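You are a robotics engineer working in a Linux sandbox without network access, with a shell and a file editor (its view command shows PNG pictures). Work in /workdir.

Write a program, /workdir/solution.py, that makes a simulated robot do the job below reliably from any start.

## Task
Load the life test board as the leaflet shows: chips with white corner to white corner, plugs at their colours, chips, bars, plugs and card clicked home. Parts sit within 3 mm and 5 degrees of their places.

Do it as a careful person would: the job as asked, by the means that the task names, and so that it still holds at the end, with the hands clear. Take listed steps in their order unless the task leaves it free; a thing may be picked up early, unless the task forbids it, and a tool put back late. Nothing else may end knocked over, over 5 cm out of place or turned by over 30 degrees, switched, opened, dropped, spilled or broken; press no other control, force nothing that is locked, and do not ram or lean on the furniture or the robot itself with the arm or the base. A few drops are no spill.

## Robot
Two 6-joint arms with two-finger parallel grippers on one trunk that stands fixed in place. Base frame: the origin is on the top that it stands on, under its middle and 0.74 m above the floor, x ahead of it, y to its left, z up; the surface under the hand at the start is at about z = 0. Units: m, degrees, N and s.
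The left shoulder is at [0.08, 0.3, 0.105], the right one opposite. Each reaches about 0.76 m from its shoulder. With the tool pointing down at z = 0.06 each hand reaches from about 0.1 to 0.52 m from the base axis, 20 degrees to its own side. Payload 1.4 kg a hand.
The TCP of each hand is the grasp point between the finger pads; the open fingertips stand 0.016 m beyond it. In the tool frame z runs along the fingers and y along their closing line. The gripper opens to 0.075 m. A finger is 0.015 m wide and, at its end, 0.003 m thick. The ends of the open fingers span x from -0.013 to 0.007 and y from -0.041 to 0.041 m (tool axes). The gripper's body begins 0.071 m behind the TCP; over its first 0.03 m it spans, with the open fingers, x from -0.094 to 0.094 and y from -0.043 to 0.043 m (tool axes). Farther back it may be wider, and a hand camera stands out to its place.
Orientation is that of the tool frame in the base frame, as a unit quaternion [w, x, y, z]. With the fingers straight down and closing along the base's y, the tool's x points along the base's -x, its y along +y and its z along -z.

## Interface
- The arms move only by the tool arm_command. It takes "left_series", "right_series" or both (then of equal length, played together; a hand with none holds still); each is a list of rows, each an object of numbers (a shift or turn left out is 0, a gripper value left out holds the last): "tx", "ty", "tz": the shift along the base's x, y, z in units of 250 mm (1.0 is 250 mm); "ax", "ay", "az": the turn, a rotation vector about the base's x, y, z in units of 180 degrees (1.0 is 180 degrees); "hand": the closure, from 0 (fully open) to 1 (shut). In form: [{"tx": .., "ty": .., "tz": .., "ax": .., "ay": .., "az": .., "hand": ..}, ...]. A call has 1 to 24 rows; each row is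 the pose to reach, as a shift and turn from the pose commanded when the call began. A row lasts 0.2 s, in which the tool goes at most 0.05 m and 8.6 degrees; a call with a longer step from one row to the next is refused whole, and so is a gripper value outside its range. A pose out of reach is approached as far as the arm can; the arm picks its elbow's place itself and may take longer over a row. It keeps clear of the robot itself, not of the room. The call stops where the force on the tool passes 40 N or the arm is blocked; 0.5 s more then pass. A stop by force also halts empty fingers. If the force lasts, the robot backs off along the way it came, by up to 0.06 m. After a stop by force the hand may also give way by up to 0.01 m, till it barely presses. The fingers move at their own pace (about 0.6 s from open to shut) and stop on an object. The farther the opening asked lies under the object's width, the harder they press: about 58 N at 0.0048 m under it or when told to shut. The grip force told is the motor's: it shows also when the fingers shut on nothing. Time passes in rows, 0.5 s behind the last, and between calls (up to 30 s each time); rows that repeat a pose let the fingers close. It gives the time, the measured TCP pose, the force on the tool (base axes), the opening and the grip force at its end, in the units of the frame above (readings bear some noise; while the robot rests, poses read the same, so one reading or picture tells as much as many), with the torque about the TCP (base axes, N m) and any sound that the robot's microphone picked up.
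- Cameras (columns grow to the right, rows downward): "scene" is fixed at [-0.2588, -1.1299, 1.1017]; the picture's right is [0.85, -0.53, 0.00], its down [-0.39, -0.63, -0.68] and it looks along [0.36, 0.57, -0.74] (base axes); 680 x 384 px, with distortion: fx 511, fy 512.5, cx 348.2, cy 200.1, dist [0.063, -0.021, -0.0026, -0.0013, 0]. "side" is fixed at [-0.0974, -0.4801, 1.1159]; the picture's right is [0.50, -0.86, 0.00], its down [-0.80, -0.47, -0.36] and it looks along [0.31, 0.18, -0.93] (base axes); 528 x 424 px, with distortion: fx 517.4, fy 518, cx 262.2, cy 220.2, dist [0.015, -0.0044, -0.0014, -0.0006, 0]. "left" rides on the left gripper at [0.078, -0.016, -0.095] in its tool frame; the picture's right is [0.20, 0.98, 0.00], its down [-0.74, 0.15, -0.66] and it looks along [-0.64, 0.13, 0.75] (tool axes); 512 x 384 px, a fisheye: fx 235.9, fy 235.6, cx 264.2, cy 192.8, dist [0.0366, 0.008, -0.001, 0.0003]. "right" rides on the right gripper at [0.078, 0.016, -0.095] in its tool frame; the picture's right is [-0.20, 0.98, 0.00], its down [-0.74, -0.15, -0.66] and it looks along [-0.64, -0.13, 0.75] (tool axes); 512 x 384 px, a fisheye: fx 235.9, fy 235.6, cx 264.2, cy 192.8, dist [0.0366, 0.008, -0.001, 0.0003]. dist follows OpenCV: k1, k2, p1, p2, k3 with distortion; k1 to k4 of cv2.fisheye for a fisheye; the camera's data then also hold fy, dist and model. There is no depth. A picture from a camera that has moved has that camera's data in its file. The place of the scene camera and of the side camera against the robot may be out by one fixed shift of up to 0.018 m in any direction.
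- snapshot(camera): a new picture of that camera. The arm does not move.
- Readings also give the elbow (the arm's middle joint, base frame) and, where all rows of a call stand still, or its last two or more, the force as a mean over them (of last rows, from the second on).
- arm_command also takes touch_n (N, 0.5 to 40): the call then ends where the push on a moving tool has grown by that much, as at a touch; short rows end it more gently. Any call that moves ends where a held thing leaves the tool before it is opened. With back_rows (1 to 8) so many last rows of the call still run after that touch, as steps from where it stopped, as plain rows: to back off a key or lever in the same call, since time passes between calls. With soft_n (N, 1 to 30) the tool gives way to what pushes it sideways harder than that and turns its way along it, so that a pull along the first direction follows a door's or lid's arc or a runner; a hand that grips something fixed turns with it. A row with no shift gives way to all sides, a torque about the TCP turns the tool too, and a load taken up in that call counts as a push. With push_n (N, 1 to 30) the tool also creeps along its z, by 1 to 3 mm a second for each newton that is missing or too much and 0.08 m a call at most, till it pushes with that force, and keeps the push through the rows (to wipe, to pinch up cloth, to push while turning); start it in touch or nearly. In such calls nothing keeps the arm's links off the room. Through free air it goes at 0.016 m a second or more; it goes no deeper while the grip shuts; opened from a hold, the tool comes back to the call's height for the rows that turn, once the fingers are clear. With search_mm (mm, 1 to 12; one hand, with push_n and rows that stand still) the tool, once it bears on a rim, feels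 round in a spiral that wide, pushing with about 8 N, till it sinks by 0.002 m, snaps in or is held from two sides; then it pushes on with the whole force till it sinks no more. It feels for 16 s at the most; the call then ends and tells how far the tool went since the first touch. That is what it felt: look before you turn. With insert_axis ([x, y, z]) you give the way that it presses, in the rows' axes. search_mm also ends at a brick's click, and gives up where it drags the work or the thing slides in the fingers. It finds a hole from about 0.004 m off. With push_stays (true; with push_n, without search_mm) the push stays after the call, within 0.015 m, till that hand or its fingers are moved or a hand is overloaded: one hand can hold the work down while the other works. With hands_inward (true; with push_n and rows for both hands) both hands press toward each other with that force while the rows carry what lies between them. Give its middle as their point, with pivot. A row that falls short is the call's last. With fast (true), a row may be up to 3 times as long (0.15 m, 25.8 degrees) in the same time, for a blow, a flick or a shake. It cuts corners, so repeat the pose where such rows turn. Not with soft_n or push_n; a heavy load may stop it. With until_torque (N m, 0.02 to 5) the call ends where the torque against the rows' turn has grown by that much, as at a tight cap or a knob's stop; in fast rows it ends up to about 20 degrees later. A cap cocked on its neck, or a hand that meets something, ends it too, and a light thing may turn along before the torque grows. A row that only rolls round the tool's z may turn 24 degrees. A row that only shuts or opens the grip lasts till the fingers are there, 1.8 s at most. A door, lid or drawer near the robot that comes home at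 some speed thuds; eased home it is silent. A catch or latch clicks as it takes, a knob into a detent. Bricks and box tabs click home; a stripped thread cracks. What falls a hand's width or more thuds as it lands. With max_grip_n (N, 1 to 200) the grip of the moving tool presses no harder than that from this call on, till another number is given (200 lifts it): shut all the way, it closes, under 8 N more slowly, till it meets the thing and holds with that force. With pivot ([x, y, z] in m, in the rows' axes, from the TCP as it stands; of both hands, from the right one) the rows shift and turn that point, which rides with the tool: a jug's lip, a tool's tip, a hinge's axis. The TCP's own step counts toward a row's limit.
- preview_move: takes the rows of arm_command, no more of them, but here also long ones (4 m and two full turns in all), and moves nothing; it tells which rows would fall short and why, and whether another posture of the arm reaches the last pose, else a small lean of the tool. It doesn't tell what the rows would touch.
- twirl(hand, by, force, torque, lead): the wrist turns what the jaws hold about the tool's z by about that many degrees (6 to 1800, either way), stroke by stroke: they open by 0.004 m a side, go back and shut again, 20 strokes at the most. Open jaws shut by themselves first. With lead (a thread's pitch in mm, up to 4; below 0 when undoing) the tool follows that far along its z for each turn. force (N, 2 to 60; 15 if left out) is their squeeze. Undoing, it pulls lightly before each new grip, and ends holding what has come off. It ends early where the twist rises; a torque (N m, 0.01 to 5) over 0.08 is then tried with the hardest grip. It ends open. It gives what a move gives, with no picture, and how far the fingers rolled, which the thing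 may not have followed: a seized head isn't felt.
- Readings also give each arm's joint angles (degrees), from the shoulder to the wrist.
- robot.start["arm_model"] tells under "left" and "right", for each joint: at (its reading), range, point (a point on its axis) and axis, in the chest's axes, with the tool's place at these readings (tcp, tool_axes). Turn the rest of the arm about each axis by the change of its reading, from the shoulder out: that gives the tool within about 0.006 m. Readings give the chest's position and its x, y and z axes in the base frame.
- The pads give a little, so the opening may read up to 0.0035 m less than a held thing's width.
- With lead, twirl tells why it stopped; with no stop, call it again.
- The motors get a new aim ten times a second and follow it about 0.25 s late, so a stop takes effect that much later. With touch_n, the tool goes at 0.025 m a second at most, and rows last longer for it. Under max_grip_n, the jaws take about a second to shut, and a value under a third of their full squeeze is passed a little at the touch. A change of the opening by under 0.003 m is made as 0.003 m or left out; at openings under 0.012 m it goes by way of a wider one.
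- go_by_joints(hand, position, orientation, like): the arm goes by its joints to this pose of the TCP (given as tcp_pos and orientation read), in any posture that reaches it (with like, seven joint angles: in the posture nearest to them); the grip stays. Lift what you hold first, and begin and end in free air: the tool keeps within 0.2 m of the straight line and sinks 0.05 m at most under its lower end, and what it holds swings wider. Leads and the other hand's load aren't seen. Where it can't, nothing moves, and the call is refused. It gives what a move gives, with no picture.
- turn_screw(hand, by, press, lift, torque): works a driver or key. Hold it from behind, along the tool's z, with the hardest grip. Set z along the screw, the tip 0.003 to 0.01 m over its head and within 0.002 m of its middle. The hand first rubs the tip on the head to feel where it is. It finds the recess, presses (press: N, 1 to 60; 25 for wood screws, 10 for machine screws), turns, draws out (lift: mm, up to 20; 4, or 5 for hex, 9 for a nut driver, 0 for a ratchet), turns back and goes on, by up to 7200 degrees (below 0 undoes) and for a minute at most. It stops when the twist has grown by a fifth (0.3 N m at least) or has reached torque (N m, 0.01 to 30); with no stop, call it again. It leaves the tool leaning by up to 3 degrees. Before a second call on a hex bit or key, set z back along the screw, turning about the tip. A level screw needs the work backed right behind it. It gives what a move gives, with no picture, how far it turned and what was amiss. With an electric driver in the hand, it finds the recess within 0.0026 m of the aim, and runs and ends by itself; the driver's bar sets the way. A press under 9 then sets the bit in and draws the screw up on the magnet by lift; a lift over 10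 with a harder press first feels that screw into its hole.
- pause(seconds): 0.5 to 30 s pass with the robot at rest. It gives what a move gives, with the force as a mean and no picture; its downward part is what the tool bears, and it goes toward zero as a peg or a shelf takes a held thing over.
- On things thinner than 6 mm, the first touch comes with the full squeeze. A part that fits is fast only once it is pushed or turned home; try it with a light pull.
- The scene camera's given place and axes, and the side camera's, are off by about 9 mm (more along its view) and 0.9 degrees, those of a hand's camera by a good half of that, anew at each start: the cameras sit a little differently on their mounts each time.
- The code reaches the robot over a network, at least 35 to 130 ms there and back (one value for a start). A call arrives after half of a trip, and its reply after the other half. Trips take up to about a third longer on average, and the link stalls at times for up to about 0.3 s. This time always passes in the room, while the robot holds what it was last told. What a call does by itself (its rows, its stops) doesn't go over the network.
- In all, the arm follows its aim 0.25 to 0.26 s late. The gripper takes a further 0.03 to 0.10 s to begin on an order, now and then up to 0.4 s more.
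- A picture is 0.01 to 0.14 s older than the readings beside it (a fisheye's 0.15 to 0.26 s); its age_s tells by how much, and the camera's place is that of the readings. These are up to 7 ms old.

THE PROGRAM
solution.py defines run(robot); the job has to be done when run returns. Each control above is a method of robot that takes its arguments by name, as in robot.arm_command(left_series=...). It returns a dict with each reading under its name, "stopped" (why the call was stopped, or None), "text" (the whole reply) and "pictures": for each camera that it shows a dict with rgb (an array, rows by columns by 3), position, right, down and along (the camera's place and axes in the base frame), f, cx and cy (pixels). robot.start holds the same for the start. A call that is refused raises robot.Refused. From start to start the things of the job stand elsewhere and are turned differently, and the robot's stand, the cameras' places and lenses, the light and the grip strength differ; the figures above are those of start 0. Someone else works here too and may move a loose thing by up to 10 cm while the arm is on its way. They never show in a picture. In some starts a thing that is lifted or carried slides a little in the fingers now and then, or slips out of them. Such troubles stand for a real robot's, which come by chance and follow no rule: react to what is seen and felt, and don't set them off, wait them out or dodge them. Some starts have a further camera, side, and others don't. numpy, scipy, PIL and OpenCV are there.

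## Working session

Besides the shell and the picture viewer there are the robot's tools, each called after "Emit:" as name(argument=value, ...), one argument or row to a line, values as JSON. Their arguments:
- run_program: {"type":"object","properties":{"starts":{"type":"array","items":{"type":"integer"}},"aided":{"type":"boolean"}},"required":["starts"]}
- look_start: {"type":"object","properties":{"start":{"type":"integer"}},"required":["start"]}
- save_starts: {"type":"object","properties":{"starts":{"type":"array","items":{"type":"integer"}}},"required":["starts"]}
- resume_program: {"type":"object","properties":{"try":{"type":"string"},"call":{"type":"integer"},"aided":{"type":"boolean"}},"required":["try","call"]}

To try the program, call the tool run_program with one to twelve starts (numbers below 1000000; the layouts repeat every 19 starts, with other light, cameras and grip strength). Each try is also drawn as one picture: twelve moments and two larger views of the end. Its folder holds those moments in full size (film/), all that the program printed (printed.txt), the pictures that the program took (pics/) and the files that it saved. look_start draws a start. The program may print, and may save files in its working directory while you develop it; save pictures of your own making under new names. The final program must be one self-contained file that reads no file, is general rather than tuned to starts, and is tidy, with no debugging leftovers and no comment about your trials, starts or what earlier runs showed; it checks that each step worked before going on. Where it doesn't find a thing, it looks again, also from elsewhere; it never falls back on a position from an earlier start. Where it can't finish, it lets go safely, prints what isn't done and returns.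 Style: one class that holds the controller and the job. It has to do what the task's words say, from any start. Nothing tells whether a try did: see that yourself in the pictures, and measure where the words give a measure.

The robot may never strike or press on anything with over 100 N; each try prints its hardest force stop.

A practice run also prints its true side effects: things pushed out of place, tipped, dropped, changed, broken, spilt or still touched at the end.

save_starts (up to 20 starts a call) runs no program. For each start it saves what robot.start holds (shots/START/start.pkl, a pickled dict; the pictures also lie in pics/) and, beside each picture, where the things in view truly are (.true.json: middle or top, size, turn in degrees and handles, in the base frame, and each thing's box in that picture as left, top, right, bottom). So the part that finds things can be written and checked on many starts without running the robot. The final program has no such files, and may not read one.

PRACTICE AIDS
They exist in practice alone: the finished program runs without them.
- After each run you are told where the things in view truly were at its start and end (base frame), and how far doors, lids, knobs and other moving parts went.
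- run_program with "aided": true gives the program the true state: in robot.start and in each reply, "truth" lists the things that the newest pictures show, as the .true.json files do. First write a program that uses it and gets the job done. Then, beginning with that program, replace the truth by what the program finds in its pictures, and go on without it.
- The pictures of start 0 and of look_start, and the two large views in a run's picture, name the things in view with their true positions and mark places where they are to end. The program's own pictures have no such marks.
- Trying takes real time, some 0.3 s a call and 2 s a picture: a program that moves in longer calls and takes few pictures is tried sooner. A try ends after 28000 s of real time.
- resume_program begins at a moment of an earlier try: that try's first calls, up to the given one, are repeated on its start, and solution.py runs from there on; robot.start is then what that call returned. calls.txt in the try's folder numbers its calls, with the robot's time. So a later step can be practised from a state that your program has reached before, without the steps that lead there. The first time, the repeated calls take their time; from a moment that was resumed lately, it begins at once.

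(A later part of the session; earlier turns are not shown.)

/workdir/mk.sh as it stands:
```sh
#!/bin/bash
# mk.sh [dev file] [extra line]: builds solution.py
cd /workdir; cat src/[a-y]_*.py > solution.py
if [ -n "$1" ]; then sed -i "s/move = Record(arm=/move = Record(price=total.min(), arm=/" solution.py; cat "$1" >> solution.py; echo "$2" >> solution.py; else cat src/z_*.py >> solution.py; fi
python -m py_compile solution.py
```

```bash
cd /workdir && sed -n 1540,1910p solution.py
```

```text
                ways = (holds + onward.min(1, keepdims=True, initial=np.inf))[..., :len(kind.grips)] + kind.prices
                onward = np.concatenate([final, holds + (ways.min((0, 2)) + detours)[:, None]], 1)
        total = picks + onward
        if np.isinf(total).all():
            return None
        side, goal, grip = np.unravel_index(total.argmin(), total.shape)
        move = Record(arm=self.arms[side], grip=tools[grip], width=widths[grip], **vars(goals[goal]))
        if not any(held):
            variant = variants[side, :, grip].argmin()
            move.start, move.opening = inverse(part.place) @ starts[variant, grip], openings[variant, grip]
            move.awkward = variants[side, variant, grip] > AWKWARD
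        return move

    # ------------------------------------------------------------ handling

    def refind(self, view, part, seen=None):
        """Corrects a loose part's place by a close picture. Gives its pose as seen, and how far it was out."""
        kind, place = part.kind, part.place if seen is None else seen
        fits = [fit_resting(view, kind, part.place, place), refit(view, part, place)]
        fits[0].score += 0.06
        fits[1].score += 0.03
        fits += [find_part(kind, blob, rests) for _, blob, rests in self.leads(view, kind)
                 if seen is None and np.linalg.norm(blob.spot - middle_of(part)) < 0.04]
        found = max(filter(None, fits), key=lambda found: found.score)
        if found.score < DOUBTFUL:
            self.forget(part)
            self.take_stock([view], kind)
            raise Trouble("the part isn't where it was")
        moves = np.linalg.norm(apply(found.seen @ kind.twins, kind.skin) - apply(place, kind.skin), axis=-1).max(1)
        part.place, part.score = found.place @ kind.twins[moves.argmin()], found.score
        return found.seen @ kind.twins[moves.argmin()], moves.min()

    def forget(self, part):
        self.parts, self.lost_at = [other for other in self.parts if other is not part], middle_of(part)

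    def mind_neighbours(self, view, part):
        """Corrects the places of the things round a part by a close picture."""
        for other in self.parts:
            if other.seat is None and 0 < np.linalg.norm(middle_of(other) - middle_of(part)) < 0.12:
                found = refit(view, other, other.place)
                other.place = found.place if found.score > SURE else other.place
        self.map_ground(view, strays=True)

    def fit_held(self, view, others=()):
        """Measures how the part lies in the fingers. Once that has been gauged by touch, only a clear slide counts."""
        arm, part = view.arm, view.arm.held
        closing = np.abs(part.grip[:3, 1]) > 0.7
        sigma = spread(np.where(closing, 0.5, 2), np.where(closing, 1.5, 1))
        found = fit_part(view, part.kind, part.sight, sigma, others, prior=part.first_sight)
        if found.matched < 0.55:
            x, z, angle = combinations(*[np.linspace(-1, 1, 7)] * 3)
            places = inverse(part.grip @ shift(0.012 * x, 0, 0.012 * z) @ turn("y", 24 * angle) @ arm.mount)
            scores = paint_evidence(view, surface_spots(view, part.kind.shape, part.sight, view.blockers), places)
            fits = [fit_part(view, part.kind, place, 3 * sigma, others) for place in places[np.argsort(-scores)[:5]]]
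            fits = [other for other in fits if other.evidence >= found.evidence]
            slid = max(fits, key=lambda other: other.matched * other.count, default=found)
            if slid.matched * slid.count > 1.3 * found.matched * found.count:
                found, part.first_sight = slid, slid.place
        if max(found.matched, found.evidence) < 0.3:
            raise Trouble("the part doesn't lie in the fingers as it should")
        distance, angle = apart(part.sight, found.place)
        if not part.gauged or distance > 0.005 or angle > 7:
            part.sight, part.grip, part.gauged = found.place, inverse(arm.mount @ found.place), False

    def pick(self, part, move):
        arm, planned, seen = move.arm, part.place, part.place
        part.failures += 1
        for _ in range(3):
            self.go_to(arm, seen @ move.start, 0.035, move.opening)
            view, aimed = self.look(arm), seen
            seen = self.refind(view, part)[0]
            self.mind_neighbours(view, part)
            cost = work_costs(arm, (part.place @ move.start)[None], move.opening - 4, self.maps(arm, part), 0)
            if apart(planned, part.place)[1] > 30 or np.isinf(cost):
                raise Trouble("the part needs another grip")
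            if apart(aimed, seen)[0] < 0.015:
                break
        self.lower(arm, seen @ move.start, 26, 18)
        seen, moved = self.refind(self.look(arm), part, seen)
        if moved > 0.008:
            raise Trouble("the part has moved")
        self.lower(arm, seen @ move.start, 11, 5)
        self.glide(arm, seen @ move.start, 0.005, free=False)
        arm.source = self.tool(arm)
        self.set_fingers(arm, 0)
        if not -5 < self.opening(arm) - move.width < 3:
            self.set_fingers(arm, move.opening)
            raise Trouble("the fingers didn't close on the part")
        arm.held, part.width, part.failures, part.gauged = part, move.width, 0, False
        part.grip = move.grip @ from_twist(to_twist(inverse(seen @ move.start) @ arm.source) * (1, 0, 1, 0, 1, 0))
        part.first_sight = part.sight = inverse(part.grip @ arm.mount)
        self.rise(arm)
        self.fit_held(self.look(arm))

    def release(self, arm, gap):
        part, arm.held = arm.held, None
        self.set_fingers(arm, part.width + gap)

    def put_down(self, arm, place, rest=None):
        """Sets the held part down and lets it go, to stay there or to tip over to a `rest`."""
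        part = arm.held
        self.go_to(arm, place @ part.grip, 0.025)
        self.fit_held(self.look(arm))
        self.lower(arm, place @ part.grip, 14, 6)
        self.settle(arm, place @ part.grip)
        part.place = place if rest is None else rest
        self.release(arm, PICK_GAP)
        if not is_level(place):
            self.glide(arm, self.tool(arm) @ shift(z=-0.015), free=False)
        self.rise(arm)
        self.setbacks += 0.3

    def lay_aside(self, arm):
        """Puts the held part back where it was, or wherever that is easier."""
        part = arm.held
        places = np.r_[[part.place], self.free_places(part, stopovers(part), 20)]
        costs = work_costs(arm, places @ part.grip, part.width + PICK_GAP, self.maps(arm, part), 0, laying=True)
        self.put_down(arm, places[np.argmin(costs + self.chance.random(len(places)))])

    def shove(self, part, move):
        """Pushes a part along with the shut fingers, and looks where it has got to."""
        arm, planned, part.failures = move.arm, middle_of(part), 0
        self.go_to(arm, move.start, 0.035, 0)
        miss = apply(self.refind(self.look(arm), part)[0], part.kind.shape.middle) - planned
        if np.linalg.norm(middle_of(part) - planned) > 0.008:
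            raise Trouble("the part needs another shove")
        start = shift(*miss) @ move.start
        self.lower(arm, start, 20, 8, 0)
        self.glide(arm, move.stroke @ start, 0.005, free=False)
        self.rise(arm, 0.06)
        self.fallen.add(part.kind.name)
        self.forget(part)
        self.take_stock([self.look(arm)], part.kind)

    def see_board(self, arm):
        """A new picture, and the board's pose in its camera's frame."""
        view = self.look(arm)
        for rough in (False, True):
            board = self.sight_board(view, rough)
            if board is not None:
                if np.linalg.norm((board - self.board)[:3, 3]) > 0.003:
                    board = inverse(view.place) @ board
                    self.calibrate([view])
                    return view, board
                return view, inverse(view.place) @ board
        raise Trouble("the board isn't seen")

    def over_seat(self, arm, seat):
        """Where a picture shows the seat, and the held part's pose in the seat's frame."""
        view, board = self.see_board(arm)
        self.fit_held(view, [(BOARD, board)] + self.loaded(board))
        return view.place @ board @ seat, inverse(arm.held.grip @ arm.mount @ board @ seat)

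    def touch_down(self, arm, seat, aside):
        """Lines the held part up over its seat's mouth and sets it down lightly; then as `over_seat`."""
        kind = arm.held.kind
        goal = self.over_seat(arm, seat)[0] @ shift(z=kind.mouth) @ aside @ arm.held.grip
        self.lower(arm, goal, 5.5, 3)
        for _ in range(3):
            if np.hypot(*((self.tool(arm) - goal) @ inverse(arm.held.grip))[:2, 3]) > 0.9 * MM:
                self.lower(arm, goal, 3)
        self.glide(arm, shift(z=-kind.dip) @ goal, 0.002, free=False)
        return self.over_seat(arm, seat)

    def gauge(self, arm, seat):
        """Measures the held part's distance from the camera, which a picture tells poorly, by setting it on the rim."""
        part = arm.held
        offset = self.touch_down(arm, seat, shift(0.0035, 0.0035))[1]
        camera = (offset @ part.grip @ arm.mount)[2, 3]
        scale = (camera - part.kind.mouth) / (camera - offset[2, 3])
        square = apart(offset, np.eye(4))[1] * DEG * part.kind.radius < 1.3 * MM
        if square and abs(scale - 1) < 0.05 and 0.002 < np.abs(offset[:2, 3]).max() < 0.008:
            part.grip, part.gauged = inverse(arm.mount @ pose(part.sight[:3, :3], part.sight[:3, 3] * scale)), True

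    def enter(self, arm, seat):
        """Lets the held part into its guides, and gives the seat as seen.

        While the part lands on their rim, it is tried anew at the likeliest of the offsets that haven't been ruled out.
        """
        part, kind = arm.held, arm.held.kind
        mouth, part.gauged = shift(z=kind.mouth), False
        self.go_to(arm, self.board @ seat @ mouth @ part.grip, max(0.022, POST_TOP * MM + 0.01 - (seat @ mouth)[2, 3]))
        goal = self.over_seat(arm, seat)[0] @ mouth @ part.grip
        self.lower(arm, goal, max(15, (self.tool(arm) - goal)[2, 3] / MM - 8), 9)
        levers = np.array([1, 1, 0, 0, 0, kind.radius])
        offsets = np.stack(combinations(*[np.linspace(-3, 3, 25) * MM] * 2, 0, 0, 0, np.linspace(-2, 2, 9) * DEG), -1)
        odds, lag = np.exp(-0.5 * ((offsets / spread(1, 0.8)) ** 2).sum(1)), np.zeros(6)
        for _ in range(16):
            if kind.posts or part.gauged:
                wanted = offsets[odds.argmax()]
                goal, offset = self.touch_down(arm, seat, from_twist(wanted + lag))
                if foot_height(kind, offset) < kind.mouth - 2 * MM if kind.posts else (
                        part.gauged and offset[2, 3] < kind.mouth - 1.4 * MM):
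                    return goal
                odds *= 1 - 0.75 * np.exp(-0.5 * (((offsets - to_twist(offset)) * levers / (0.55 * MM)) ** 2).sum(1))
                lag[:2] = np.clip(lag[:2] + 0.35 * (wanted[:2] - offset[:2, 3]), -0.003, 0.003)
            else:
                self.gauge(arm, seat)
            self.rise(arm, 0.009)
        part.failures += 1
        raise Trouble("the part doesn't enter its seat")

    def press(self, arm, part, point):
        """Pushes down through a point, harder and harder till the part is heard to click or the tool slides off."""
        tool = self.tool(arm)
        with suppress(Trouble):
            for force in (10, 18, 25, 31, 36):
                if not part.fast and apart(tool, self.tool(arm))[0] < 0.012:
                    self.push(arm, tool, point, force)
        self.push(arm, tool, point, 0)

    def insert(self, arm, seat):
        part, kind = arm.held, arm.held.kind
        self.work, part.fast = part, False
        goal = self.enter(arm, seat)
        if not kind.entry:
            self.glide(arm, goal @ shift(z=-0.002) @ part.grip, 0.004, free=False)
            if kind.catch:
                self.press(arm, part, self.over_seat(arm, seat)[0][:3, 3])
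            if not part.fast and (kind is CARD or kind.posts
                                  and foot_height(kind, self.over_seat(arm, seat)[1]) > 4 * MM):
                self.rise(arm, kind.mouth + 0.01)
                raise Trouble("the part jams in its guides")
        part.seat, part.place, part.failures = seat, self.board @ seat, 0
        self.release(arm, RELEASE_GAP)
        self.rise(arm)

    def check_seated(self, arm, part):
        """Where a new picture shows a part's seat. A part that doesn't sit there, or never clicks, is loose again."""
        kind, (view, board) = part.kind, self.see_board(arm)
        others = [(BOARD, board)] + [(other.kind.shape, board @ other.seat) for other in self.parts
                                     if other.seat is not None and other is not part]
        expected = board @ part.seat @ shift(z=kind.catch)
        found = fit(view, kind.shape, expected, spread((1.5, 1.5, 2), 3), others)
        offset = inverse(expected) @ found.place
        askew = foot_height(kind, offset) > 0.005 or apart(expected, found.place)[1] > (12 if is_plug(kind) else 3.5)
        if found.matched < 0.45 or askew or part.failures > 2:
            part.place, part.seat = levelled(kind, part.place @ shift(z=kind.mouth), part.place @ offset), None
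            raise Trouble("the part doesn't sit in its seat")
        return view.place @ board @ part.seat

    def plan_press(self, top):
        """The arm and the tool's pose against a part's top to press it with. The motors' aim lies far below then."""
        tips = press_poses()
        costs = self.prices([self.maps(arm) for arm in self.arms], shift(z=0.003) @ top @ tips, 4)
        costs += [apart(self.tool(arm), top @ tips)[1] / 200 + (arm is not self.last_arm) for arm in self.arms]
        choices = []
        for side, index in zip(*np.unravel_index(np.argsort(costs, None)[:200], costs.shape)):
            arm, tip = self.arms[side], tips[index]
            choices.append((costs[side, index] + bearing_down(arm, top @ tip, top[:3, 3], 18)[1], arm, tip))
        cost, arm, tip = min(choices, key=lambda choice: choice[0])
        if np.isinf(cost):
            raise Trouble("no way to press the part")
        return arm, tip

    def make_fast(self, part):
        """Checks a part that has been let go in its seat and, if it is to click, presses it with the shut fingers."""
        if not part.kind.catch:
            self.check_seated(self.last_arm, part)
            part.fast = True
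            return
        top, self.work = shift(z=part.kind.skin[:, 2].max() + part.kind.catch), part
        arm, tip = self.plan_press(part.place @ top)
        self.go_to(arm, part.place @ top @ tip, 0.035, 0)
        goal = self.check_seated(arm, part) @ top
        self.lower(arm, goal @ tip, 18, 8, 4)
        self.glide(arm, goal @ tip, 0.003, free=False)
        self.press(arm, part, goal[:3, 3])
        self.rise(arm)
        if not part.fast:
            part.failures += 1
            raise Trouble("the part doesn't click")

    # ------------------------------------------------------------ the job

    def holder(self):
        return next((arm for arm in self.arms if arm.held), None)

    def missing(self, kind):
        """How many seats of a kind lack a part that sits fast."""
        return len(self.free_seats(kind)) + len(self.unfastened(kind))

    def unfastened(self, kind):
        return [part for part in self.parts if part.kind is kind and part.seat is not None and not part.fast]

    def step(self, kind):
        """Takes a part of a kind one step further: off the table, to where it can be regripped, to its seat or home."""
        arm, self.work = self.holder(), None
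        for part in self.unfastened(kind):
            return self.make_fast(part)
        for part in [arm.held] if arm else self.loose(kind):
            move = self.plan(part)
            if move:
                self.last_arm = move.arm
                if not arm:
                    shove = move.awkward and part.failures > 1 and self.plan_shove(part)
                    return self.shove(part, shove) if shove else self.pick(part, move)
                return self.put_down(arm, move.place, move.rest) if move.seat is None else self.insert(arm, move.seat)
        if arm:
            return self.lay_aside(arm)
        self.setbacks += 1
        for part in self.loose(kind):
            move = self.plan_shove(part)
            if move:
                return self.shove(part, move)
        self.fallen.add(kind.name)
        return self.survey(self.chance.uniform(0.19, 0.19 + 0.02 * self.setbacks), self.lost_at)

    def recover(self):
        """Draws the hands up after trouble, and looks for a part that has left the fingers."""
        self.setbacks += 1
        for arm in self.arms:
            part = arm.held
            if self.tool(arm)[2, 3] < 0.09:
                with suppress(Trouble):
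                    self.rise(arm, 0.025)
            if part:
                part.failures += 1
                if self.opening(arm) < part.width - 6:
                    arm.held, part.place = None, self.tool(arm) @ inverse(part.grip)
                    self.fallen.add(part.kind.name)
                    self.forget(part)
                    with suppress(Trouble):
                        self.survey(spot=self.lost_at)

    def attempt(self, action, subject):
        """Runs an action, and recovers if it fails or if a fit in it breaks down."""
        try:
            action(subject)
        except (Trouble, ValueError):
            self.recover()

    def load(self, kind):
        """Fills the seats of a kind, and tells whether that worked."""
        for left in range(self.missing(kind), 0, -1):
            self.setbacks = 0
            for _ in range(40):
                if self.missing(kind) >= left and self.setbacks < 13:
                    self.attempt(self.step, kind)
            if self.missing(kind) >= left:
                return False
        return True

    def withdraw(self):
        """Lays down whatever is still held, and takes the hands away."""
        for arm in self.arms * 4:
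            if arm.held:
                self.attempt(self.lay_aside, arm)
        for arm in self.arms:
            self.attempt(self.park, arm)

    def do_job(self):
        self.first_look()
        self.survey()
        for kind in KINDS:
            if not self.load(kind):
                break
        self.withdraw()
        for kind in KINDS:
            if self.missing(kind):
                print(f"Not done: {self.missing(kind)} x {kind.name}")


def run(robot):
    BoardLoader(robot).do_job()
```

```bash
cd /workdir && ./mk.sh && python tmp/lint.py && cp solution.py bak/solution_final_o.py && grep -n "open(\|pickle\|trace" solution.py | head; md5sum solution.py
```

```text
unused ['run', '__init__']
fields {'weight'}
fit_held ['self']
1904 120 [112, 0, 0]
c8ee8e359530b6c4f6abe1dd508932f1  solution.py
```

Emit:
run_program(
  starts=[237,244,245,238,240,242],
)

```text
start 237: the program ran to its end; ended at 942 s after 758 calls; force stops 0; side effects: none; picture: runs/047_start237/film.png
truly, at the start (base frame, m): heat sink middle [0.379, -0.125, 0.013], turned 138.0 degrees; heat sink middle [0.341, 0.145, 0.013], turned 129.0 degrees; heat sink middle [0.39, -0.445, 0.013], turned -120.0 degrees; ceramic chip middle [0.179, 0.006, 0.017], turned -99.0 degrees; clamp bar middle [0.361, -0.609, 0.006], turned 88.0 degrees; red load plug middle [0.18, -0.69, 0.018], turned -90.0 degrees; ceramic chip middle [0.168, -0.068, 0.017], turned -99.0 degrees; clamp bar middle [0.264, -0.703, 0.006], turned -93.0 degrees; yellow load plug middle [0.085, -0.512, 0.007], turned -79.0 degrees; ceramic chip middle [0.156, -0.143, 0.017], turned -99.0 degrees; clamp bar middle [0.398, -0.705, 0.006], turned 36.0 degrees; white load plug middle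 [0.24, -0.566, 0.007], turned 85.0 degrees; pattern card middle [0.373, -0.532, 0.032], turned -84.0 degrees; board leaflet middle [0.575, -0.408, 0.133], turned -93.0 degrees; card block middle [0.372, -0.53, 0.007], turned -84.0 degrees; chip stand middle [0.168, -0.068, 0.006], turned -99.0 degrees
truly, at the end (base frame, m): heat sink middle [0.256, -0.269, 0.045], turned 90.0 degrees; heat sink middle [0.256, -0.43, 0.045], turned 90.0 degrees; heat sink middle [0.256, -0.35, 0.045], turned -90.0 degrees; ceramic chip middle [0.256, -0.43, 0.028], turned -90.0 degrees; clamp bar middle [0.256, -0.35, 0.064], turned 90.0 degrees; red load plug middle [0.189, -0.27, 0.033], turned 89.0 degrees; ceramic chip middle [0.256, -0.27, 0.028], turned -90.0 degrees; clamp bar middle [0.256, -0.27, 0.064], turned -90.0 degrees; yellow load plug middle [0.189, -0.35, 0.033], turned 89.0 degrees; ceramic chip middle [0.256, -0.35, 0.028], turned -90.0 degrees; clamp bar middle [0.256, -0.43, 0.064], turned 90.0 degrees; white load plug middle [0.188, -0.43, 0.033], turned 90.0 degrees; pattern card middle [0.256, -0.484, 0.046], turned -90.0 degrees; plug carrier middle [0.18, -0.635, 0.005], turned -90.0 degrees

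start 244: the program ran to its end; ended at 1003 s after 797 calls; force stops 0; side effects: none; picture: runs/047_start244/film.png
truly, at the start (base frame, m): heat sink middle [0.36, 0.103, 0.013], turned -27.0 degrees; heat sink middle [0.098, 0.055, 0.013], turned 82.0 degrees; heat sink middle [0.409, -0.063, 0.013], turned 34.0 degrees; ceramic chip middle [0.169, -0.033, 0.017], turned -105.0 degrees; clamp bar middle [0.269, -0.616, 0.006], turned -65.0 degrees; red load plug middle [0.169, -0.782, 0.007], turned 109.0 degrees; ceramic chip middle [0.149, -0.105, 0.017], turned -105.0 degrees; clamp bar middle [0.243, -0.748, 0.006], turned -19.0 degrees; yellow load plug middle [0.072, -0.58, 0.007], turned -122.0 degrees; ceramic chip middle [0.13, -0.178, 0.017], turned -105.0 degrees; clamp bar middle [0.392, -0.813, 0.006], turned -141.0 degrees; white load plug middle [0.098, -0.652, 0.007], turned 115.0 degrees; pattern card middle [0.266, -0.542, 0.032], turned -102.0 degrees; board leaflet middle [0.524, -0.461, 0.133], turned -96.0 degrees; card block middle [0.266, -0.541, 0.007], turned -102.0 degrees; chip stand middle [0.149, -0.105, 0.006], turned -105.0 degrees
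truly, at the end (base frame, m): heat sink middle [0.256, -0.43, 0.045], turned -90.0 degrees; heat sink middle [0.256, -0.35, 0.045], turned 90.0 degrees; heat sink middle [0.256, -0.269, 0.045], turned -90.0 degrees; ceramic chip middle [0.256, -0.27, 0.028], turned -90.0 degrees; clamp bar middle [0.256, -0.35, 0.064], turned -90.0 degrees; red load plug middle [0.189, -0.27, 0.032], turned 90.0 degrees; ceramic chip middle [0.256, -0.43, 0.028], turned -89.0 degrees; clamp bar middle [0.256, -0.43, 0.064], turned 90.0 degrees; yellow load plug middle [0.189, -0.35, 0.032], turned 89.0 degrees; ceramic chip middle [0.256, -0.35, 0.028], turned -90.0 degrees; clamp bar middle [0.256, -0.27, 0.064], turned -90.0 degrees; white load plug middle [0.19, -0.43, 0.032], turned -90.0 degrees; pattern card middle [0.256, -0.484, 0.046], turned -90.0 degrees; plug carrier middle [0.18, -0.635, 0.005], turned -90.0 degrees; card block middle [0.266, -0.541, 0.007], turned -102.0 degrees

start 245: the program ran to its end; ended at 904 s after 725 calls; force stops 0; side effects: none; picture: runs/047_start245/film.png
truly, at the start (base frame, m): heat sink middle [0.32, 0.062, 0.013], turned 13.0 degrees; heat sink middle [0.43, -0.064, 0.013], turned -56.0 degrees; heat sink middle [0.298, -0.102, 0.013], turned 146.0 degrees; ceramic chip middle [0.136, 0.016, 0.017], turned -72.0 degrees; clamp bar middle [0.342, -0.633, 0.006], turned -94.0 degrees; red load plug middle [0.044, -0.604, 0.007], turned -136.0 degrees; ceramic chip middle [0.159, -0.055, 0.017], turned -72.0 degrees; clamp bar middle [0.319, -0.722, 0.006], turned -96.0 degrees; yellow load plug middle [0.189, -0.584, 0.018], turned -95.0 degrees; ceramic chip middle [0.183, -0.126, 0.017], turned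 -72.0 degrees; clamp bar middle [0.313, -0.811, 0.006], turned 85.0 degrees; white load plug middle [0.036, -0.657, 0.007], turned -66.0 degrees; pattern card middle [0.336, -0.575, 0.032], turned -66.0 degrees; board leaflet middle [0.564, -0.472, 0.133], turned -103.0 degrees; card block middle [0.335, -0.574, 0.007], turned -66.0 degrees; chip stand middle [0.159, -0.055, 0.006], turned -72.0 degrees
truly, at the end (base frame, m): heat sink middle [0.256, -0.43, 0.045], turned -90.0 degrees; heat sink middle [0.257, -0.35, 0.045], turned -90.0 degrees; heat sink middle [0.256, -0.27, 0.045], turned 90.0 degrees; ceramic chip middle [0.256, -0.35, 0.028], turned -90.0 degrees; clamp bar middle [0.256, -0.27, 0.064], turned -90.0 degrees; red load plug middle [0.189, -0.27, 0.032], turned -90.0 degrees; ceramic chip middle [0.256, -0.43, 0.028], turned -90.0 degrees; clamp bar middle [0.256, -0.35, 0.064], turned -90.0 degrees; yellow load plug middle [0.189, -0.35, 0.032], turned -90.0 degrees; ceramic chip middle [0.256, -0.27, 0.028], turned -90.0 degrees; clamp bar middle [0.256, -0.43, 0.064], turned 90.0 degrees; white load plug middle [0.19, -0.43, 0.032], turned 90.0 degrees; pattern card middle [0.256, -0.484, 0.046], turned -90.0 degrees; plug carrier middle [0.184, -0.638, 0.005], turned -95.0 degrees

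start 238: the program ran to its end; ended at 925 s after 753 calls; force stops 0; side effects: none; picture: runs/047_start238/film.png
truly, at the start (base frame, m): heat sink middle [0.102, 0.028, 0.013], turned -7.0 degrees; heat sink middle [0.389, -0.129, 0.013], turned -67.0 degrees; heat sink middle [0.293, 0.095, 0.013], turned 103.0 degrees; ceramic chip middle [0.185, 0.18, 0.017], turned -90.0 degrees; clamp bar middle [0.271, -0.473, 0.006], turned -85.0 degrees; red load plug middle [0.027, -0.485, 0.007], turned -33.0 degrees; ceramic chip middle [0.185, 0.105, 0.017], turned -90.0 degrees; clamp bar middle [0.329, -0.55, 0.006], turned -117.0 degrees; yellow load plug middle [0.139, -0.358, 0.007], turned -36.0 degrees; ceramic chip middle [0.185, 0.03, 0.017], turned -90.0 degrees; clamp bar middle [0.241, -0.651, 0.006], turned -168.0 degrees; white load plug middle [0.107, -0.549, 0.007], turned 111.0 degrees; pattern card middle [0.321, -0.383, 0.032], turned -81.0 degrees; card block middle [0.32, -0.382, 0.007], turned -81.0 degrees; board leaflet middle [0.563, -0.221, 0.133], turned -93.0 degrees; chip stand middle [0.185, 0.105, 0.006], turned -90.0 degrees
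truly, at the end (base frame, m): heat sink middle [0.255, -0.28, 0.045], turned -90.0 degrees; heat sink middle [0.257, -0.119, 0.045], turned -90.0 degrees; heat sink middle [0.255, -0.2, 0.045], turned 90.0 degrees; ceramic chip middle [0.256, -0.12, 0.028], turned -90.0 degrees; clamp bar middle [0.256, -0.28, 0.064], turned -90.0 degrees; red load plug middle [0.189, -0.12, 0.032], turned -90.0 degrees; ceramic chip middle [0.256, -0.28, 0.028], turned -90.0 degrees; clamp bar middle [0.256, -0.2, 0.064], turned -90.0 degrees; yellow load plug middle [0.19, -0.2, 0.033], turned -89.0 degrees; ceramic chip middle [0.256, -0.2, 0.028], turned -90.0 degrees; clamp bar middle [0.256, -0.12, 0.064], turned -90.0 degrees; white load plug middle [0.189, -0.28, 0.033], turned 90.0 degrees; pattern card middle [0.256, -0.334, 0.046], turned -90.0 degrees; plug carrier middle [0.18, -0.485, 0.005], turned -90.0 degrees

start 240: the program ran to its end; ended at 1119 s after 866 calls; force stops 0; side effects: none; picture: runs/047_start240/film.png
truly, at the start (base frame, m): heat sink middle [0.389, 0.351, 0.013], turned -115.0 degrees; heat sink middle [0.331, 0.156, 0.013], turned 128.0 degrees; heat sink middle [0.367, 0.014, 0.013], turned -8.0 degrees; ceramic chip middle [0.217, 0.297, 0.017], turned -94.0 degrees; clamp bar middle [0.264, -0.304, 0.006], turned -73.0 degrees; red load plug middle [0.373, -0.398, 0.007], turned -171.0 degrees; ceramic chip middle [0.212, 0.222, 0.017], turned -94.0 degrees; clamp bar middle [0.431, -0.294, 0.006], turned -176.0 degrees; yellow load plug middle [0.002, -0.191, 0.007], turned -109.0 degrees; ceramic chip middle [0.208, 0.148, 0.017], turned -94.0 degrees; clamp bar middle [0.231, -0.474, 0.006], turned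 164.0 degrees; white load plug middle [0.137, -0.232, 0.007], turned 147.0 degrees; pattern card middle [0.357, -0.227, 0.032], turned -102.0 degrees; card block middle [0.358, -0.226, 0.007], turned -102.0 degrees; chip stand middle [0.212, 0.222, 0.006], turned -94.0 degrees; plug carrier middle [0.18, -0.335, 0.005], turned -90.0 degrees
truly, at the end (base frame, m): heat sink middle [0.255, 0.03, 0.045], turned -90.0 degrees; heat sink middle [0.255, -0.05, 0.045], turned 90.0 degrees; heat sink middle [0.256, -0.131, 0.045], turned -90.0 degrees; clamp bar middle [0.256, -0.05, 0.064], turned -90.0 degrees; red load plug middle [0.19, 0.03, 0.032], turned -90.0 degrees; clamp bar middle [0.256, 0.03, 0.064], turned -90.0 degrees; yellow load plug middle [0.189, -0.05, 0.032], turned 90.0 degrees; clamp bar middle [0.256, -0.13, 0.064], turned -90.0 degrees; white load plug middle [0.189, -0.129, 0.033], turned 89.0 degrees; pattern card middle [0.256, -0.184, 0.046], turned -90.0 degrees

start 242: the program ran to its end; ended at 1127 s after 824 calls; force stops 0; side effects: none; picture: runs/047_start242/film.png
truly, at the start (base frame, m): heat sink middle [0.442, 0.554, 0.013], turned -95.0 degrees; heat sink middle [-0.031, 0.502, 0.013], turned 80.0 degrees; heat sink middle [0.314, 0.401, 0.013], turned 141.0 degrees; ceramic chip middle [0.19, 0.605, 0.017], turned -96.0 degrees; clamp bar middle [0.315, -0.092, 0.006], turned -108.0 degrees; red load plug middle [-0.059, -0.082, 0.007], turned 26.0 degrees; ceramic chip middle [0.183, 0.53, 0.017], turned -96.0 degrees; clamp bar middle [0.225, -0.163, 0.006], turned 99.0 degrees; yellow load plug middle [0.062, 0.141, 0.007], turned 70.0 degrees; ceramic chip middle [0.175, 0.456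, 0.017], turned -96.0 degrees; clamp bar middle [0.193, -0.262, 0.006], turned 95.0 degrees; white load plug middle [0.025, -0.096, 0.007], turned -30.0 degrees; pattern card middle [0.3, -0.018, 0.032], turned -123.0 degrees; board leaflet middle [0.508, 0.107, 0.133], turned -83.0 degrees; chip stand middle [0.183, 0.53, 0.006], turned -96.0 degrees; card block middle [0.301, -0.017, 0.007], turned -123.0 degrees
truly, at the end (base frame, m): heat sink middle [0.207, 0.28, 0.045], turned -90.0 degrees; heat sink middle [0.206, 0.199, 0.045], turned -90.0 degrees; heat sink middle [0.206, 0.12, 0.045], turned 90.0 degrees; ceramic chip middle [0.206, 0.28, 0.028], turned -90.0 degrees; clamp bar middle [0.206, 0.28, 0.064], turned -90.0 degrees; red load plug middle [0.139, 0.28, 0.032], turned -90.0 degrees; ceramic chip middle [0.206, 0.12, 0.028], turned -90.0 degrees; clamp bar middle [0.206, 0.2, 0.064], turned -90.0 degrees; yellow load plug middle [0.139, 0.2, 0.032], turned -90.0 degrees; ceramic chip middle [0.206, 0.2, 0.028], turned -90.0 degrees; clamp bar middle [0.206, 0.12, 0.064], turned -90.0 degrees; white load plug middle [0.14, 0.12, 0.033], turned -90.0 degrees; pattern card middle [0.206, 0.066, 0.046], turned -90.0 degrees; chip stand middle [0.183, 0.53, 0.006], turned -96.0 degrees
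```

```bash
cd /workdir && for d in runs/047_*; do echo "$d printed:[$(cat $d/printed.txt | head -3)]"; done; ls runs/047_start240; head -5 runs/047_start240/calls.txt | cut -c1-300; grep -c . runs/047_start240/calls.txt; grep -il "click\|snap" runs/047_start240/* 2>/dev/null
```

```text
runs/047_start237 printed:[]
runs/047_start238 printed:[]
runs/047_start240 printed:[]
runs/047_start242 printed:[]
runs/047_start244 printed:[]
runs/047_start245 printed:[]
calls.txt
film
film.png
pics
printed.txt
solution.py
1 2.3 s go_by_joints
2 3.9 s arm_command
3 4.7 s go_by_joints
4 6.2 s arm_command
5 7.0 s arm_command
866
runs/047_start240/calls.txt
runs/047_start240/solution.py
```

Emit:
run_program(
  starts=[228,230,231,232,235,246],
)

```text
start 228: the program ran to its end; ended at 1006 s after 793 calls; force stops 0; side effects: none; picture: runs/048_start228/film.png
truly, at the start (base frame, m): heat sink middle [0.345, 0.092, 0.013], turned -12.0 degrees; heat sink middle [0.1, 0.072, 0.013], turned 66.0 degrees; heat sink middle [0.438, -0.177, 0.013], turned 173.0 degrees; ceramic chip middle [0.219, 0.037, 0.017], turned -92.0 degrees; clamp bar middle [0.289, -0.646, 0.006], turned -89.0 degrees; red load plug middle [0.17, -0.757, 0.007], turned 131.0 degrees; ceramic chip middle [0.216, -0.038, 0.017], turned -92.0 degrees; clamp bar middle [0.275, -0.682, 0.006], turned -90.0 degrees; yellow load plug middle [0.121, -0.496, 0.007], turned -147.0 degrees; ceramic chip middle [0.213, -0.113, 0.017], turned -92.0 degrees; clamp bar middle [0.248, -0.774, 0.006], turned -112.0 degrees; white load plug middle [0.091, -0.583, 0.007], turned 52.0 degrees; pattern card middle [0.318, -0.57, 0.032], turned -85.0 degrees; board leaflet middle [0.56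, -0.46, 0.133], turned -82.0 degrees; card block middle [0.318, -0.569, 0.007], turned -85.0 degrees; chip stand middle [0.216, -0.038, 0.006], turned -92.0 degrees
truly, at the end (base frame, m): heat sink middle [0.255, -0.35, 0.045], turned -90.0 degrees; heat sink middle [0.255, -0.43, 0.045], turned 90.0 degrees; heat sink middle [0.256, -0.271, 0.045], turned 90.0 degrees; ceramic chip middle [0.256, -0.35, 0.028], turned -90.0 degrees; clamp bar middle [0.256, -0.27, 0.064], turned -90.0 degrees; red load plug middle [0.189, -0.27, 0.033], turned -90.0 degrees; ceramic chip middle [0.256, -0.27, 0.028], turned -90.0 degrees; clamp bar middle [0.256, -0.35, 0.064], turned -90.0 degrees; yellow load plug middle [0.189, -0.35, 0.032], turned 90.0 degrees; ceramic chip middle [0.256, -0.43, 0.028], turned -90.0 degrees; clamp bar middle [0.256, -0.43, 0.064], turned -90.0 degrees; white load plug middle [0.19, -0.43, 0.032], turned 90.0 degrees; pattern card middle [0.256, -0.484, 0.046], turned -91.0 degrees; plug carrier middle [0.18, -0.635, 0.005], turned -90.0 degrees

start 230: the program ran to its end; ended at 964 s after 766 calls; force stops 0; side effects: none; picture: runs/048_start230/film.png
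truly, at the start (base frame, m): heat sink middle [0.395, 0.101, 0.013], turned -175.0 degrees; heat sink middle [0.357, -0.051, 0.013], turned -67.0 degrees; heat sink middle [0.422, -0.143, 0.013], turned 62.0 degrees; ceramic chip middle [0.146, 0.063, 0.017], turned -65.0 degrees; clamp bar middle [0.36, -0.643, 0.006], turned -98.0 degrees; red load plug middle [-0.006, -0.723, 0.007], turned 136.0 degrees; ceramic chip middle [0.177, -0.005, 0.017], turned -65.0 degrees; clamp bar middle [0.263, -0.694, 0.006], turned -96.0 degrees; yellow load plug middle [0.141, -0.492, 0.007], turned -9.0 degrees; ceramic chip middle [0.209, -0.073, 0.017], turned -65.0 degrees; clamp bar middle [0.384, -0.717, 0.006], turned -72.0 degrees; white load plug middle [0.108, -0.679, 0.007], turned 101.0 degrees; pattern card middle [0.327, -0.582, 0.032], turned -95.0 degrees; board leaflet middle [0.554, -0.431, 0.133], turned -84.0 degrees; card block middle [0.327, -0.581, 0.007], turned -95.0 degrees; chip stand middle [0.177, -0.005, 0.006], turned -65.0 degrees
truly, at the end (base frame, m): heat sink middle [0.255, -0.431, 0.045], turned 90.0 degrees; heat sink middle [0.256, -0.351, 0.045], turned -90.0 degrees; heat sink middle [0.256, -0.27, 0.045], turned -90.0 degrees; ceramic chip middle [0.256, -0.43, 0.028], turned -91.0 degrees; clamp bar middle [0.256, -0.43, 0.064], turned -90.0 degrees; red load plug middle [0.189, -0.27, 0.032], turned -90.0 degrees; ceramic chip middle [0.256, -0.35, 0.028], turned -90.0 degrees; clamp bar middle [0.256, -0.27, 0.064], turned -90.0 degrees; yellow load plug middle [0.189, -0.35, 0.032], turned 90.0 degrees; ceramic chip middle [0.256, -0.27, 0.028], turned -90.0 degrees; clamp bar middle [0.256, -0.35, 0.064], turned 90.0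 degrees; white load plug middle [0.189, -0.43, 0.033], turned 89.0 degrees; pattern card middle [0.256, -0.484, 0.046], turned -90.0 degrees; plug carrier middle [0.18, -0.635, 0.005], turned -90.0 degrees

start 231: the program ran to its end; ended at 908 s after 767 calls; force stops 0; side effects: none; picture: runs/048_start231/film.png
truly, at the start (base frame, m): heat sink middle [0.337, -0.102, 0.013], turned -110.0 degrees; heat sink middle [0.332, 0.045, 0.013], turned 11.0 degrees; heat sink middle [0.125, 0.062, 0.013], turned -80.0 degrees; ceramic chip middle [0.235, 0.065, 0.017], turned -90.0 degrees; clamp bar middle [0.27, -0.631, 0.006], turned -103.0 degrees; red load plug middle [0.305, -0.693, 0.007], turned 58.0 degrees; ceramic chip middle [0.235, -0.01, 0.017], turned -90.0 degrees; clamp bar middle [0.382, -0.688, 0.006], turned 123.0 degrees; yellow load plug middle [0.1, -0.5, 0.007], turned -3.0 degrees; ceramic chip middle [0.236, -0.085, 0.017], turned -90.0 degrees; clamp bar middle [0.243, -0.772, 0.006], turned 104.0 degrees; white load plug middle [0.177, -0.607, 0.018], turned -84.0 degrees; pattern card middle [0.257, -0.568, 0.032], turned -82.0 degrees; board leaflet middle [0.566, -0.328, 0.133], turned -78.0 degrees; card block middle [0.257, -0.567, 0.007], turned -82.0 degrees; chip stand middle [0.235, -0.01, 0.006], turned -90.0 degrees
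truly, at the end (base frame, m): heat sink middle [0.255, -0.35, 0.045], turned -90.0 degrees; heat sink middle [0.257, -0.27, 0.045], turned -90.0 degrees; heat sink middle [0.257, -0.43, 0.045], turned -90.0 degrees; ceramic chip middle [0.256, -0.43, 0.028], turned -90.0 degrees; clamp bar middle [0.256, -0.43, 0.064], turned -90.0 degrees; red load plug middle [0.189, -0.27, 0.033], turned -90.0 degrees; ceramic chip middle [0.256, -0.35, 0.028], turned -90.0 degrees; clamp bar middle [0.256, -0.27, 0.064], turned -90.0 degrees; yellow load plug middle [0.189, -0.35, 0.033], turned 90.0 degrees; ceramic chip middle [0.256, -0.27, 0.028], turned -90.0 degrees; clamp bar middle [0.256, -0.35, 0.064], turned -90.0 degrees; white load plug middle [0.19, -0.43, 0.032], turned -89.0 degrees; pattern card middle [0.256, -0.484, 0.046], turned -90.0 degrees; plug carrier middle [0.177, -0.607, 0.005], turned -84.0 degrees

start 232: the program ran to its end; ended at 928 s after 722 calls; force stops 0; side effects: none; picture: runs/048_start232/film.png
truly, at the start (base frame, m): heat sink middle [0.379, 0.073, 0.013], turned 102.0 degrees; heat sink middle [0.138, 0.088, 0.013], turned 105.0 degrees; heat sink middle [0.298, -0.132, 0.013], turned 55.0 degrees; ceramic chip middle [0.197, 0.001, 0.017], turned -124.0 degrees; clamp bar middle [0.272, -0.606, 0.006], turned -101.0 degrees; red load plug middle [-0.005, -0.633, 0.007], turned -5.0 degrees; ceramic chip middle [0.155, -0.061, 0.017], turned -124.0 degrees; clamp bar middle [0.389, -0.686, 0.006], turned -89.0 degrees; yellow load plug middle [0.126, -0.618, 0.007], turned 109.0 degrees; ceramic chip middle [0.113, -0.123, 0.017], turned -124.0 degrees; clamp bar middle [0.305, -0.76, 0.006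], turned 160.0 degrees; white load plug middle [0.189, -0.6, 0.018], turned -87.0 degrees; pattern card middle [0.386, -0.552, 0.032], turned -104.0 degrees; board leaflet middle [0.539, -0.235, 0.133], turned -111.0 degrees; card block middle [0.386, -0.55, 0.007], turned -104.0 degrees; chip stand middle [0.155, -0.061, 0.006], turned -124.0 degrees
truly, at the end (base frame, m): heat sink middle [0.255, -0.43, 0.045], turned 90.0 degrees; heat sink middle [0.255, -0.27, 0.045], turned 90.0 degrees; heat sink middle [0.255, -0.35, 0.045], turned 90.0 degrees; ceramic chip middle [0.256, -0.35, 0.028], turned -90.0 degrees; clamp bar middle [0.256, -0.27, 0.064], turned -90.0 degrees; red load plug middle [0.189, -0.27, 0.033], turned 90.0 degrees; clamp bar middle [0.256, -0.43, 0.064], turned -89.0 degrees; yellow load plug middle [0.189, -0.35, 0.032], turned 90.0 degrees; clamp bar middle [0.256, -0.35, 0.064], turned -90.0 degrees; white load plug middle [0.189, -0.43, 0.032], turned -90.0 degrees; pattern card middle [0.256, -0.484, 0.046], turned 91.0 degrees; plug carrier middle [0.189, -0.6, 0.005], turned -87.0 degrees

start 235: the program ran to its end; ended at 848 s after 733 calls; force stops 0; side effects: none; picture: runs/048_start235/film.png
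truly, at the start (base frame, m): heat sink middle [0.205, 0.159, 0.013], turned -116.0 degrees; heat sink middle [0.385, -0.303, 0.013], turned -175.0 degrees; heat sink middle [0.368, -0.108, 0.013], turned -59.0 degrees; ceramic chip middle [0.239, 0.025, 0.017], turned -99.0 degrees; clamp bar middle [0.365, -0.665, 0.006], turned -178.0 degrees; red load plug middle [0.307, -0.679, 0.007], turned -175.0 degrees; ceramic chip middle [0.228, -0.049, 0.017], turned -99.0 degrees; clamp bar middle [0.25, -0.586, 0.006], turned 53.0 degrees; yellow load plug middle [0.086, -0.566, 0.018], turned -88.0 degrees; ceramic chip middle [0.217, -0.123, 0.017], turned -99.0 degrees; clamp bar middle [0.251, -0.678, 0.006], turned -172.0 degrees; white load plug middle [0.037, -0.587, 0.007], turned 174.0 degrees; pattern card middle [0.381, -0.533, 0.032], turned -107.0 degrees; board leaflet middle [0.562, -0.448, 0.133], turned -83.0 degrees; card block middle [0.382, -0.532, 0.007], turned -107.0 degrees; chip stand middle [0.228, -0.049, 0.006], turned -99.0 degrees
truly, at the end (base frame, m): heat sink middle [0.256, -0.43, 0.045], turned -90.0 degrees; heat sink middle [0.256, -0.35, 0.045], turned -90.0 degrees; heat sink middle [0.256, -0.27, 0.045], turned -90.0 degrees; ceramic chip middle [0.256, -0.27, 0.028], turned -90.0 degrees; clamp bar middle [0.256, -0.43, 0.064], turned -90.0 degrees; red load plug middle [0.189, -0.27, 0.033], turned -89.0 degrees; ceramic chip middle [0.256, -0.43, 0.028], turned -90.0 degrees; clamp bar middle [0.256, -0.27, 0.064], turned 90.0 degrees; yellow load plug middle [0.189, -0.35, 0.032], turned -90.0 degrees; ceramic chip middle [0.256, -0.35, 0.028], turned -90.0 degrees; clamp bar middle [0.256, -0.35, 0.064], turned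 -90.0 degrees; white load plug middle [0.19, -0.43, 0.032], turned -90.0 degrees; pattern card middle [0.256, -0.484, 0.046], turned -90.0 degrees; plug carrier middle [0.088, -0.621, 0.005], turned -88.0 degrees

start 246: the program ran to its end; ended at 949 s after 767 calls; force stops 0; side effects: none; picture: runs/048_start246/film.png
truly, at the start (base frame, m): heat sink middle [0.401, 0.046, 0.013], turned -89.0 degrees; heat sink middle [0.352, -0.317, 0.013], turned 13.0 degrees; heat sink middle [0.384, -0.193, 0.013], turned -107.0 degrees; ceramic chip middle [0.161, -0.001, 0.017], turned -98.0 degrees; clamp bar middle [0.288, -0.599, 0.006], turned -62.0 degrees; red load plug middle [0.049, -0.645, 0.007], turned -55.0 degrees; ceramic chip middle [0.15, -0.075, 0.017], turned -98.0 degrees; clamp bar middle [0.277, -0.666, 0.006], turned -84.0 degrees; yellow load plug middle [0.046, -0.424, 0.007], turned -34.0 degrees; ceramic chip middle [0.139, -0.149, 0.017], turned -98.0 degrees; clamp bar middle [0.099, -0.771, 0.006], turned 102.0 degrees; white load plug middle [0.089, -0.529, 0.007], turned -179.0 degrees; pattern card middle [0.343, -0.529, 0.032], turned -73.0 degrees; board leaflet middle [0.559, -0.383, 0.133], turned -93.0 degrees; card block middle [0.342, -0.528, 0.007], turned -73.0 degrees; chip stand middle [0.15, -0.075, 0.006], turned -98.0 degrees
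truly, at the end (base frame, m): heat sink middle [0.256, -0.351, 0.045], turned -90.0 degrees; heat sink middle [0.256, -0.27, 0.045], turned 90.0 degrees; heat sink middle [0.255, -0.43, 0.045], turned -90.0 degrees; ceramic chip middle [0.256, -0.43, 0.028], turned -90.0 degrees; clamp bar middle [0.256, -0.27, 0.064], turned 90.0 degrees; red load plug middle [0.189, -0.27, 0.032], turned 90.0 degrees; ceramic chip middle [0.256, -0.35, 0.028], turned -90.0 degrees; clamp bar middle [0.256, -0.35, 0.064], turned -90.0 degrees; yellow load plug middle [0.189, -0.35, 0.032], turned 90.0 degrees; ceramic chip middle [0.256, -0.27, 0.028], turned -90.0 degrees; clamp bar middle [0.256, -0.43, 0.064], turned -90.0 degrees; white load plug middle [0.189, -0.43, 0.032], turned 89.0 degrees; pattern card middle [0.256, -0.484, 0.046], turned -90.0 degrees; plug carrier middle [0.18, -0.635, 0.005], turned -90.0 degrees
```

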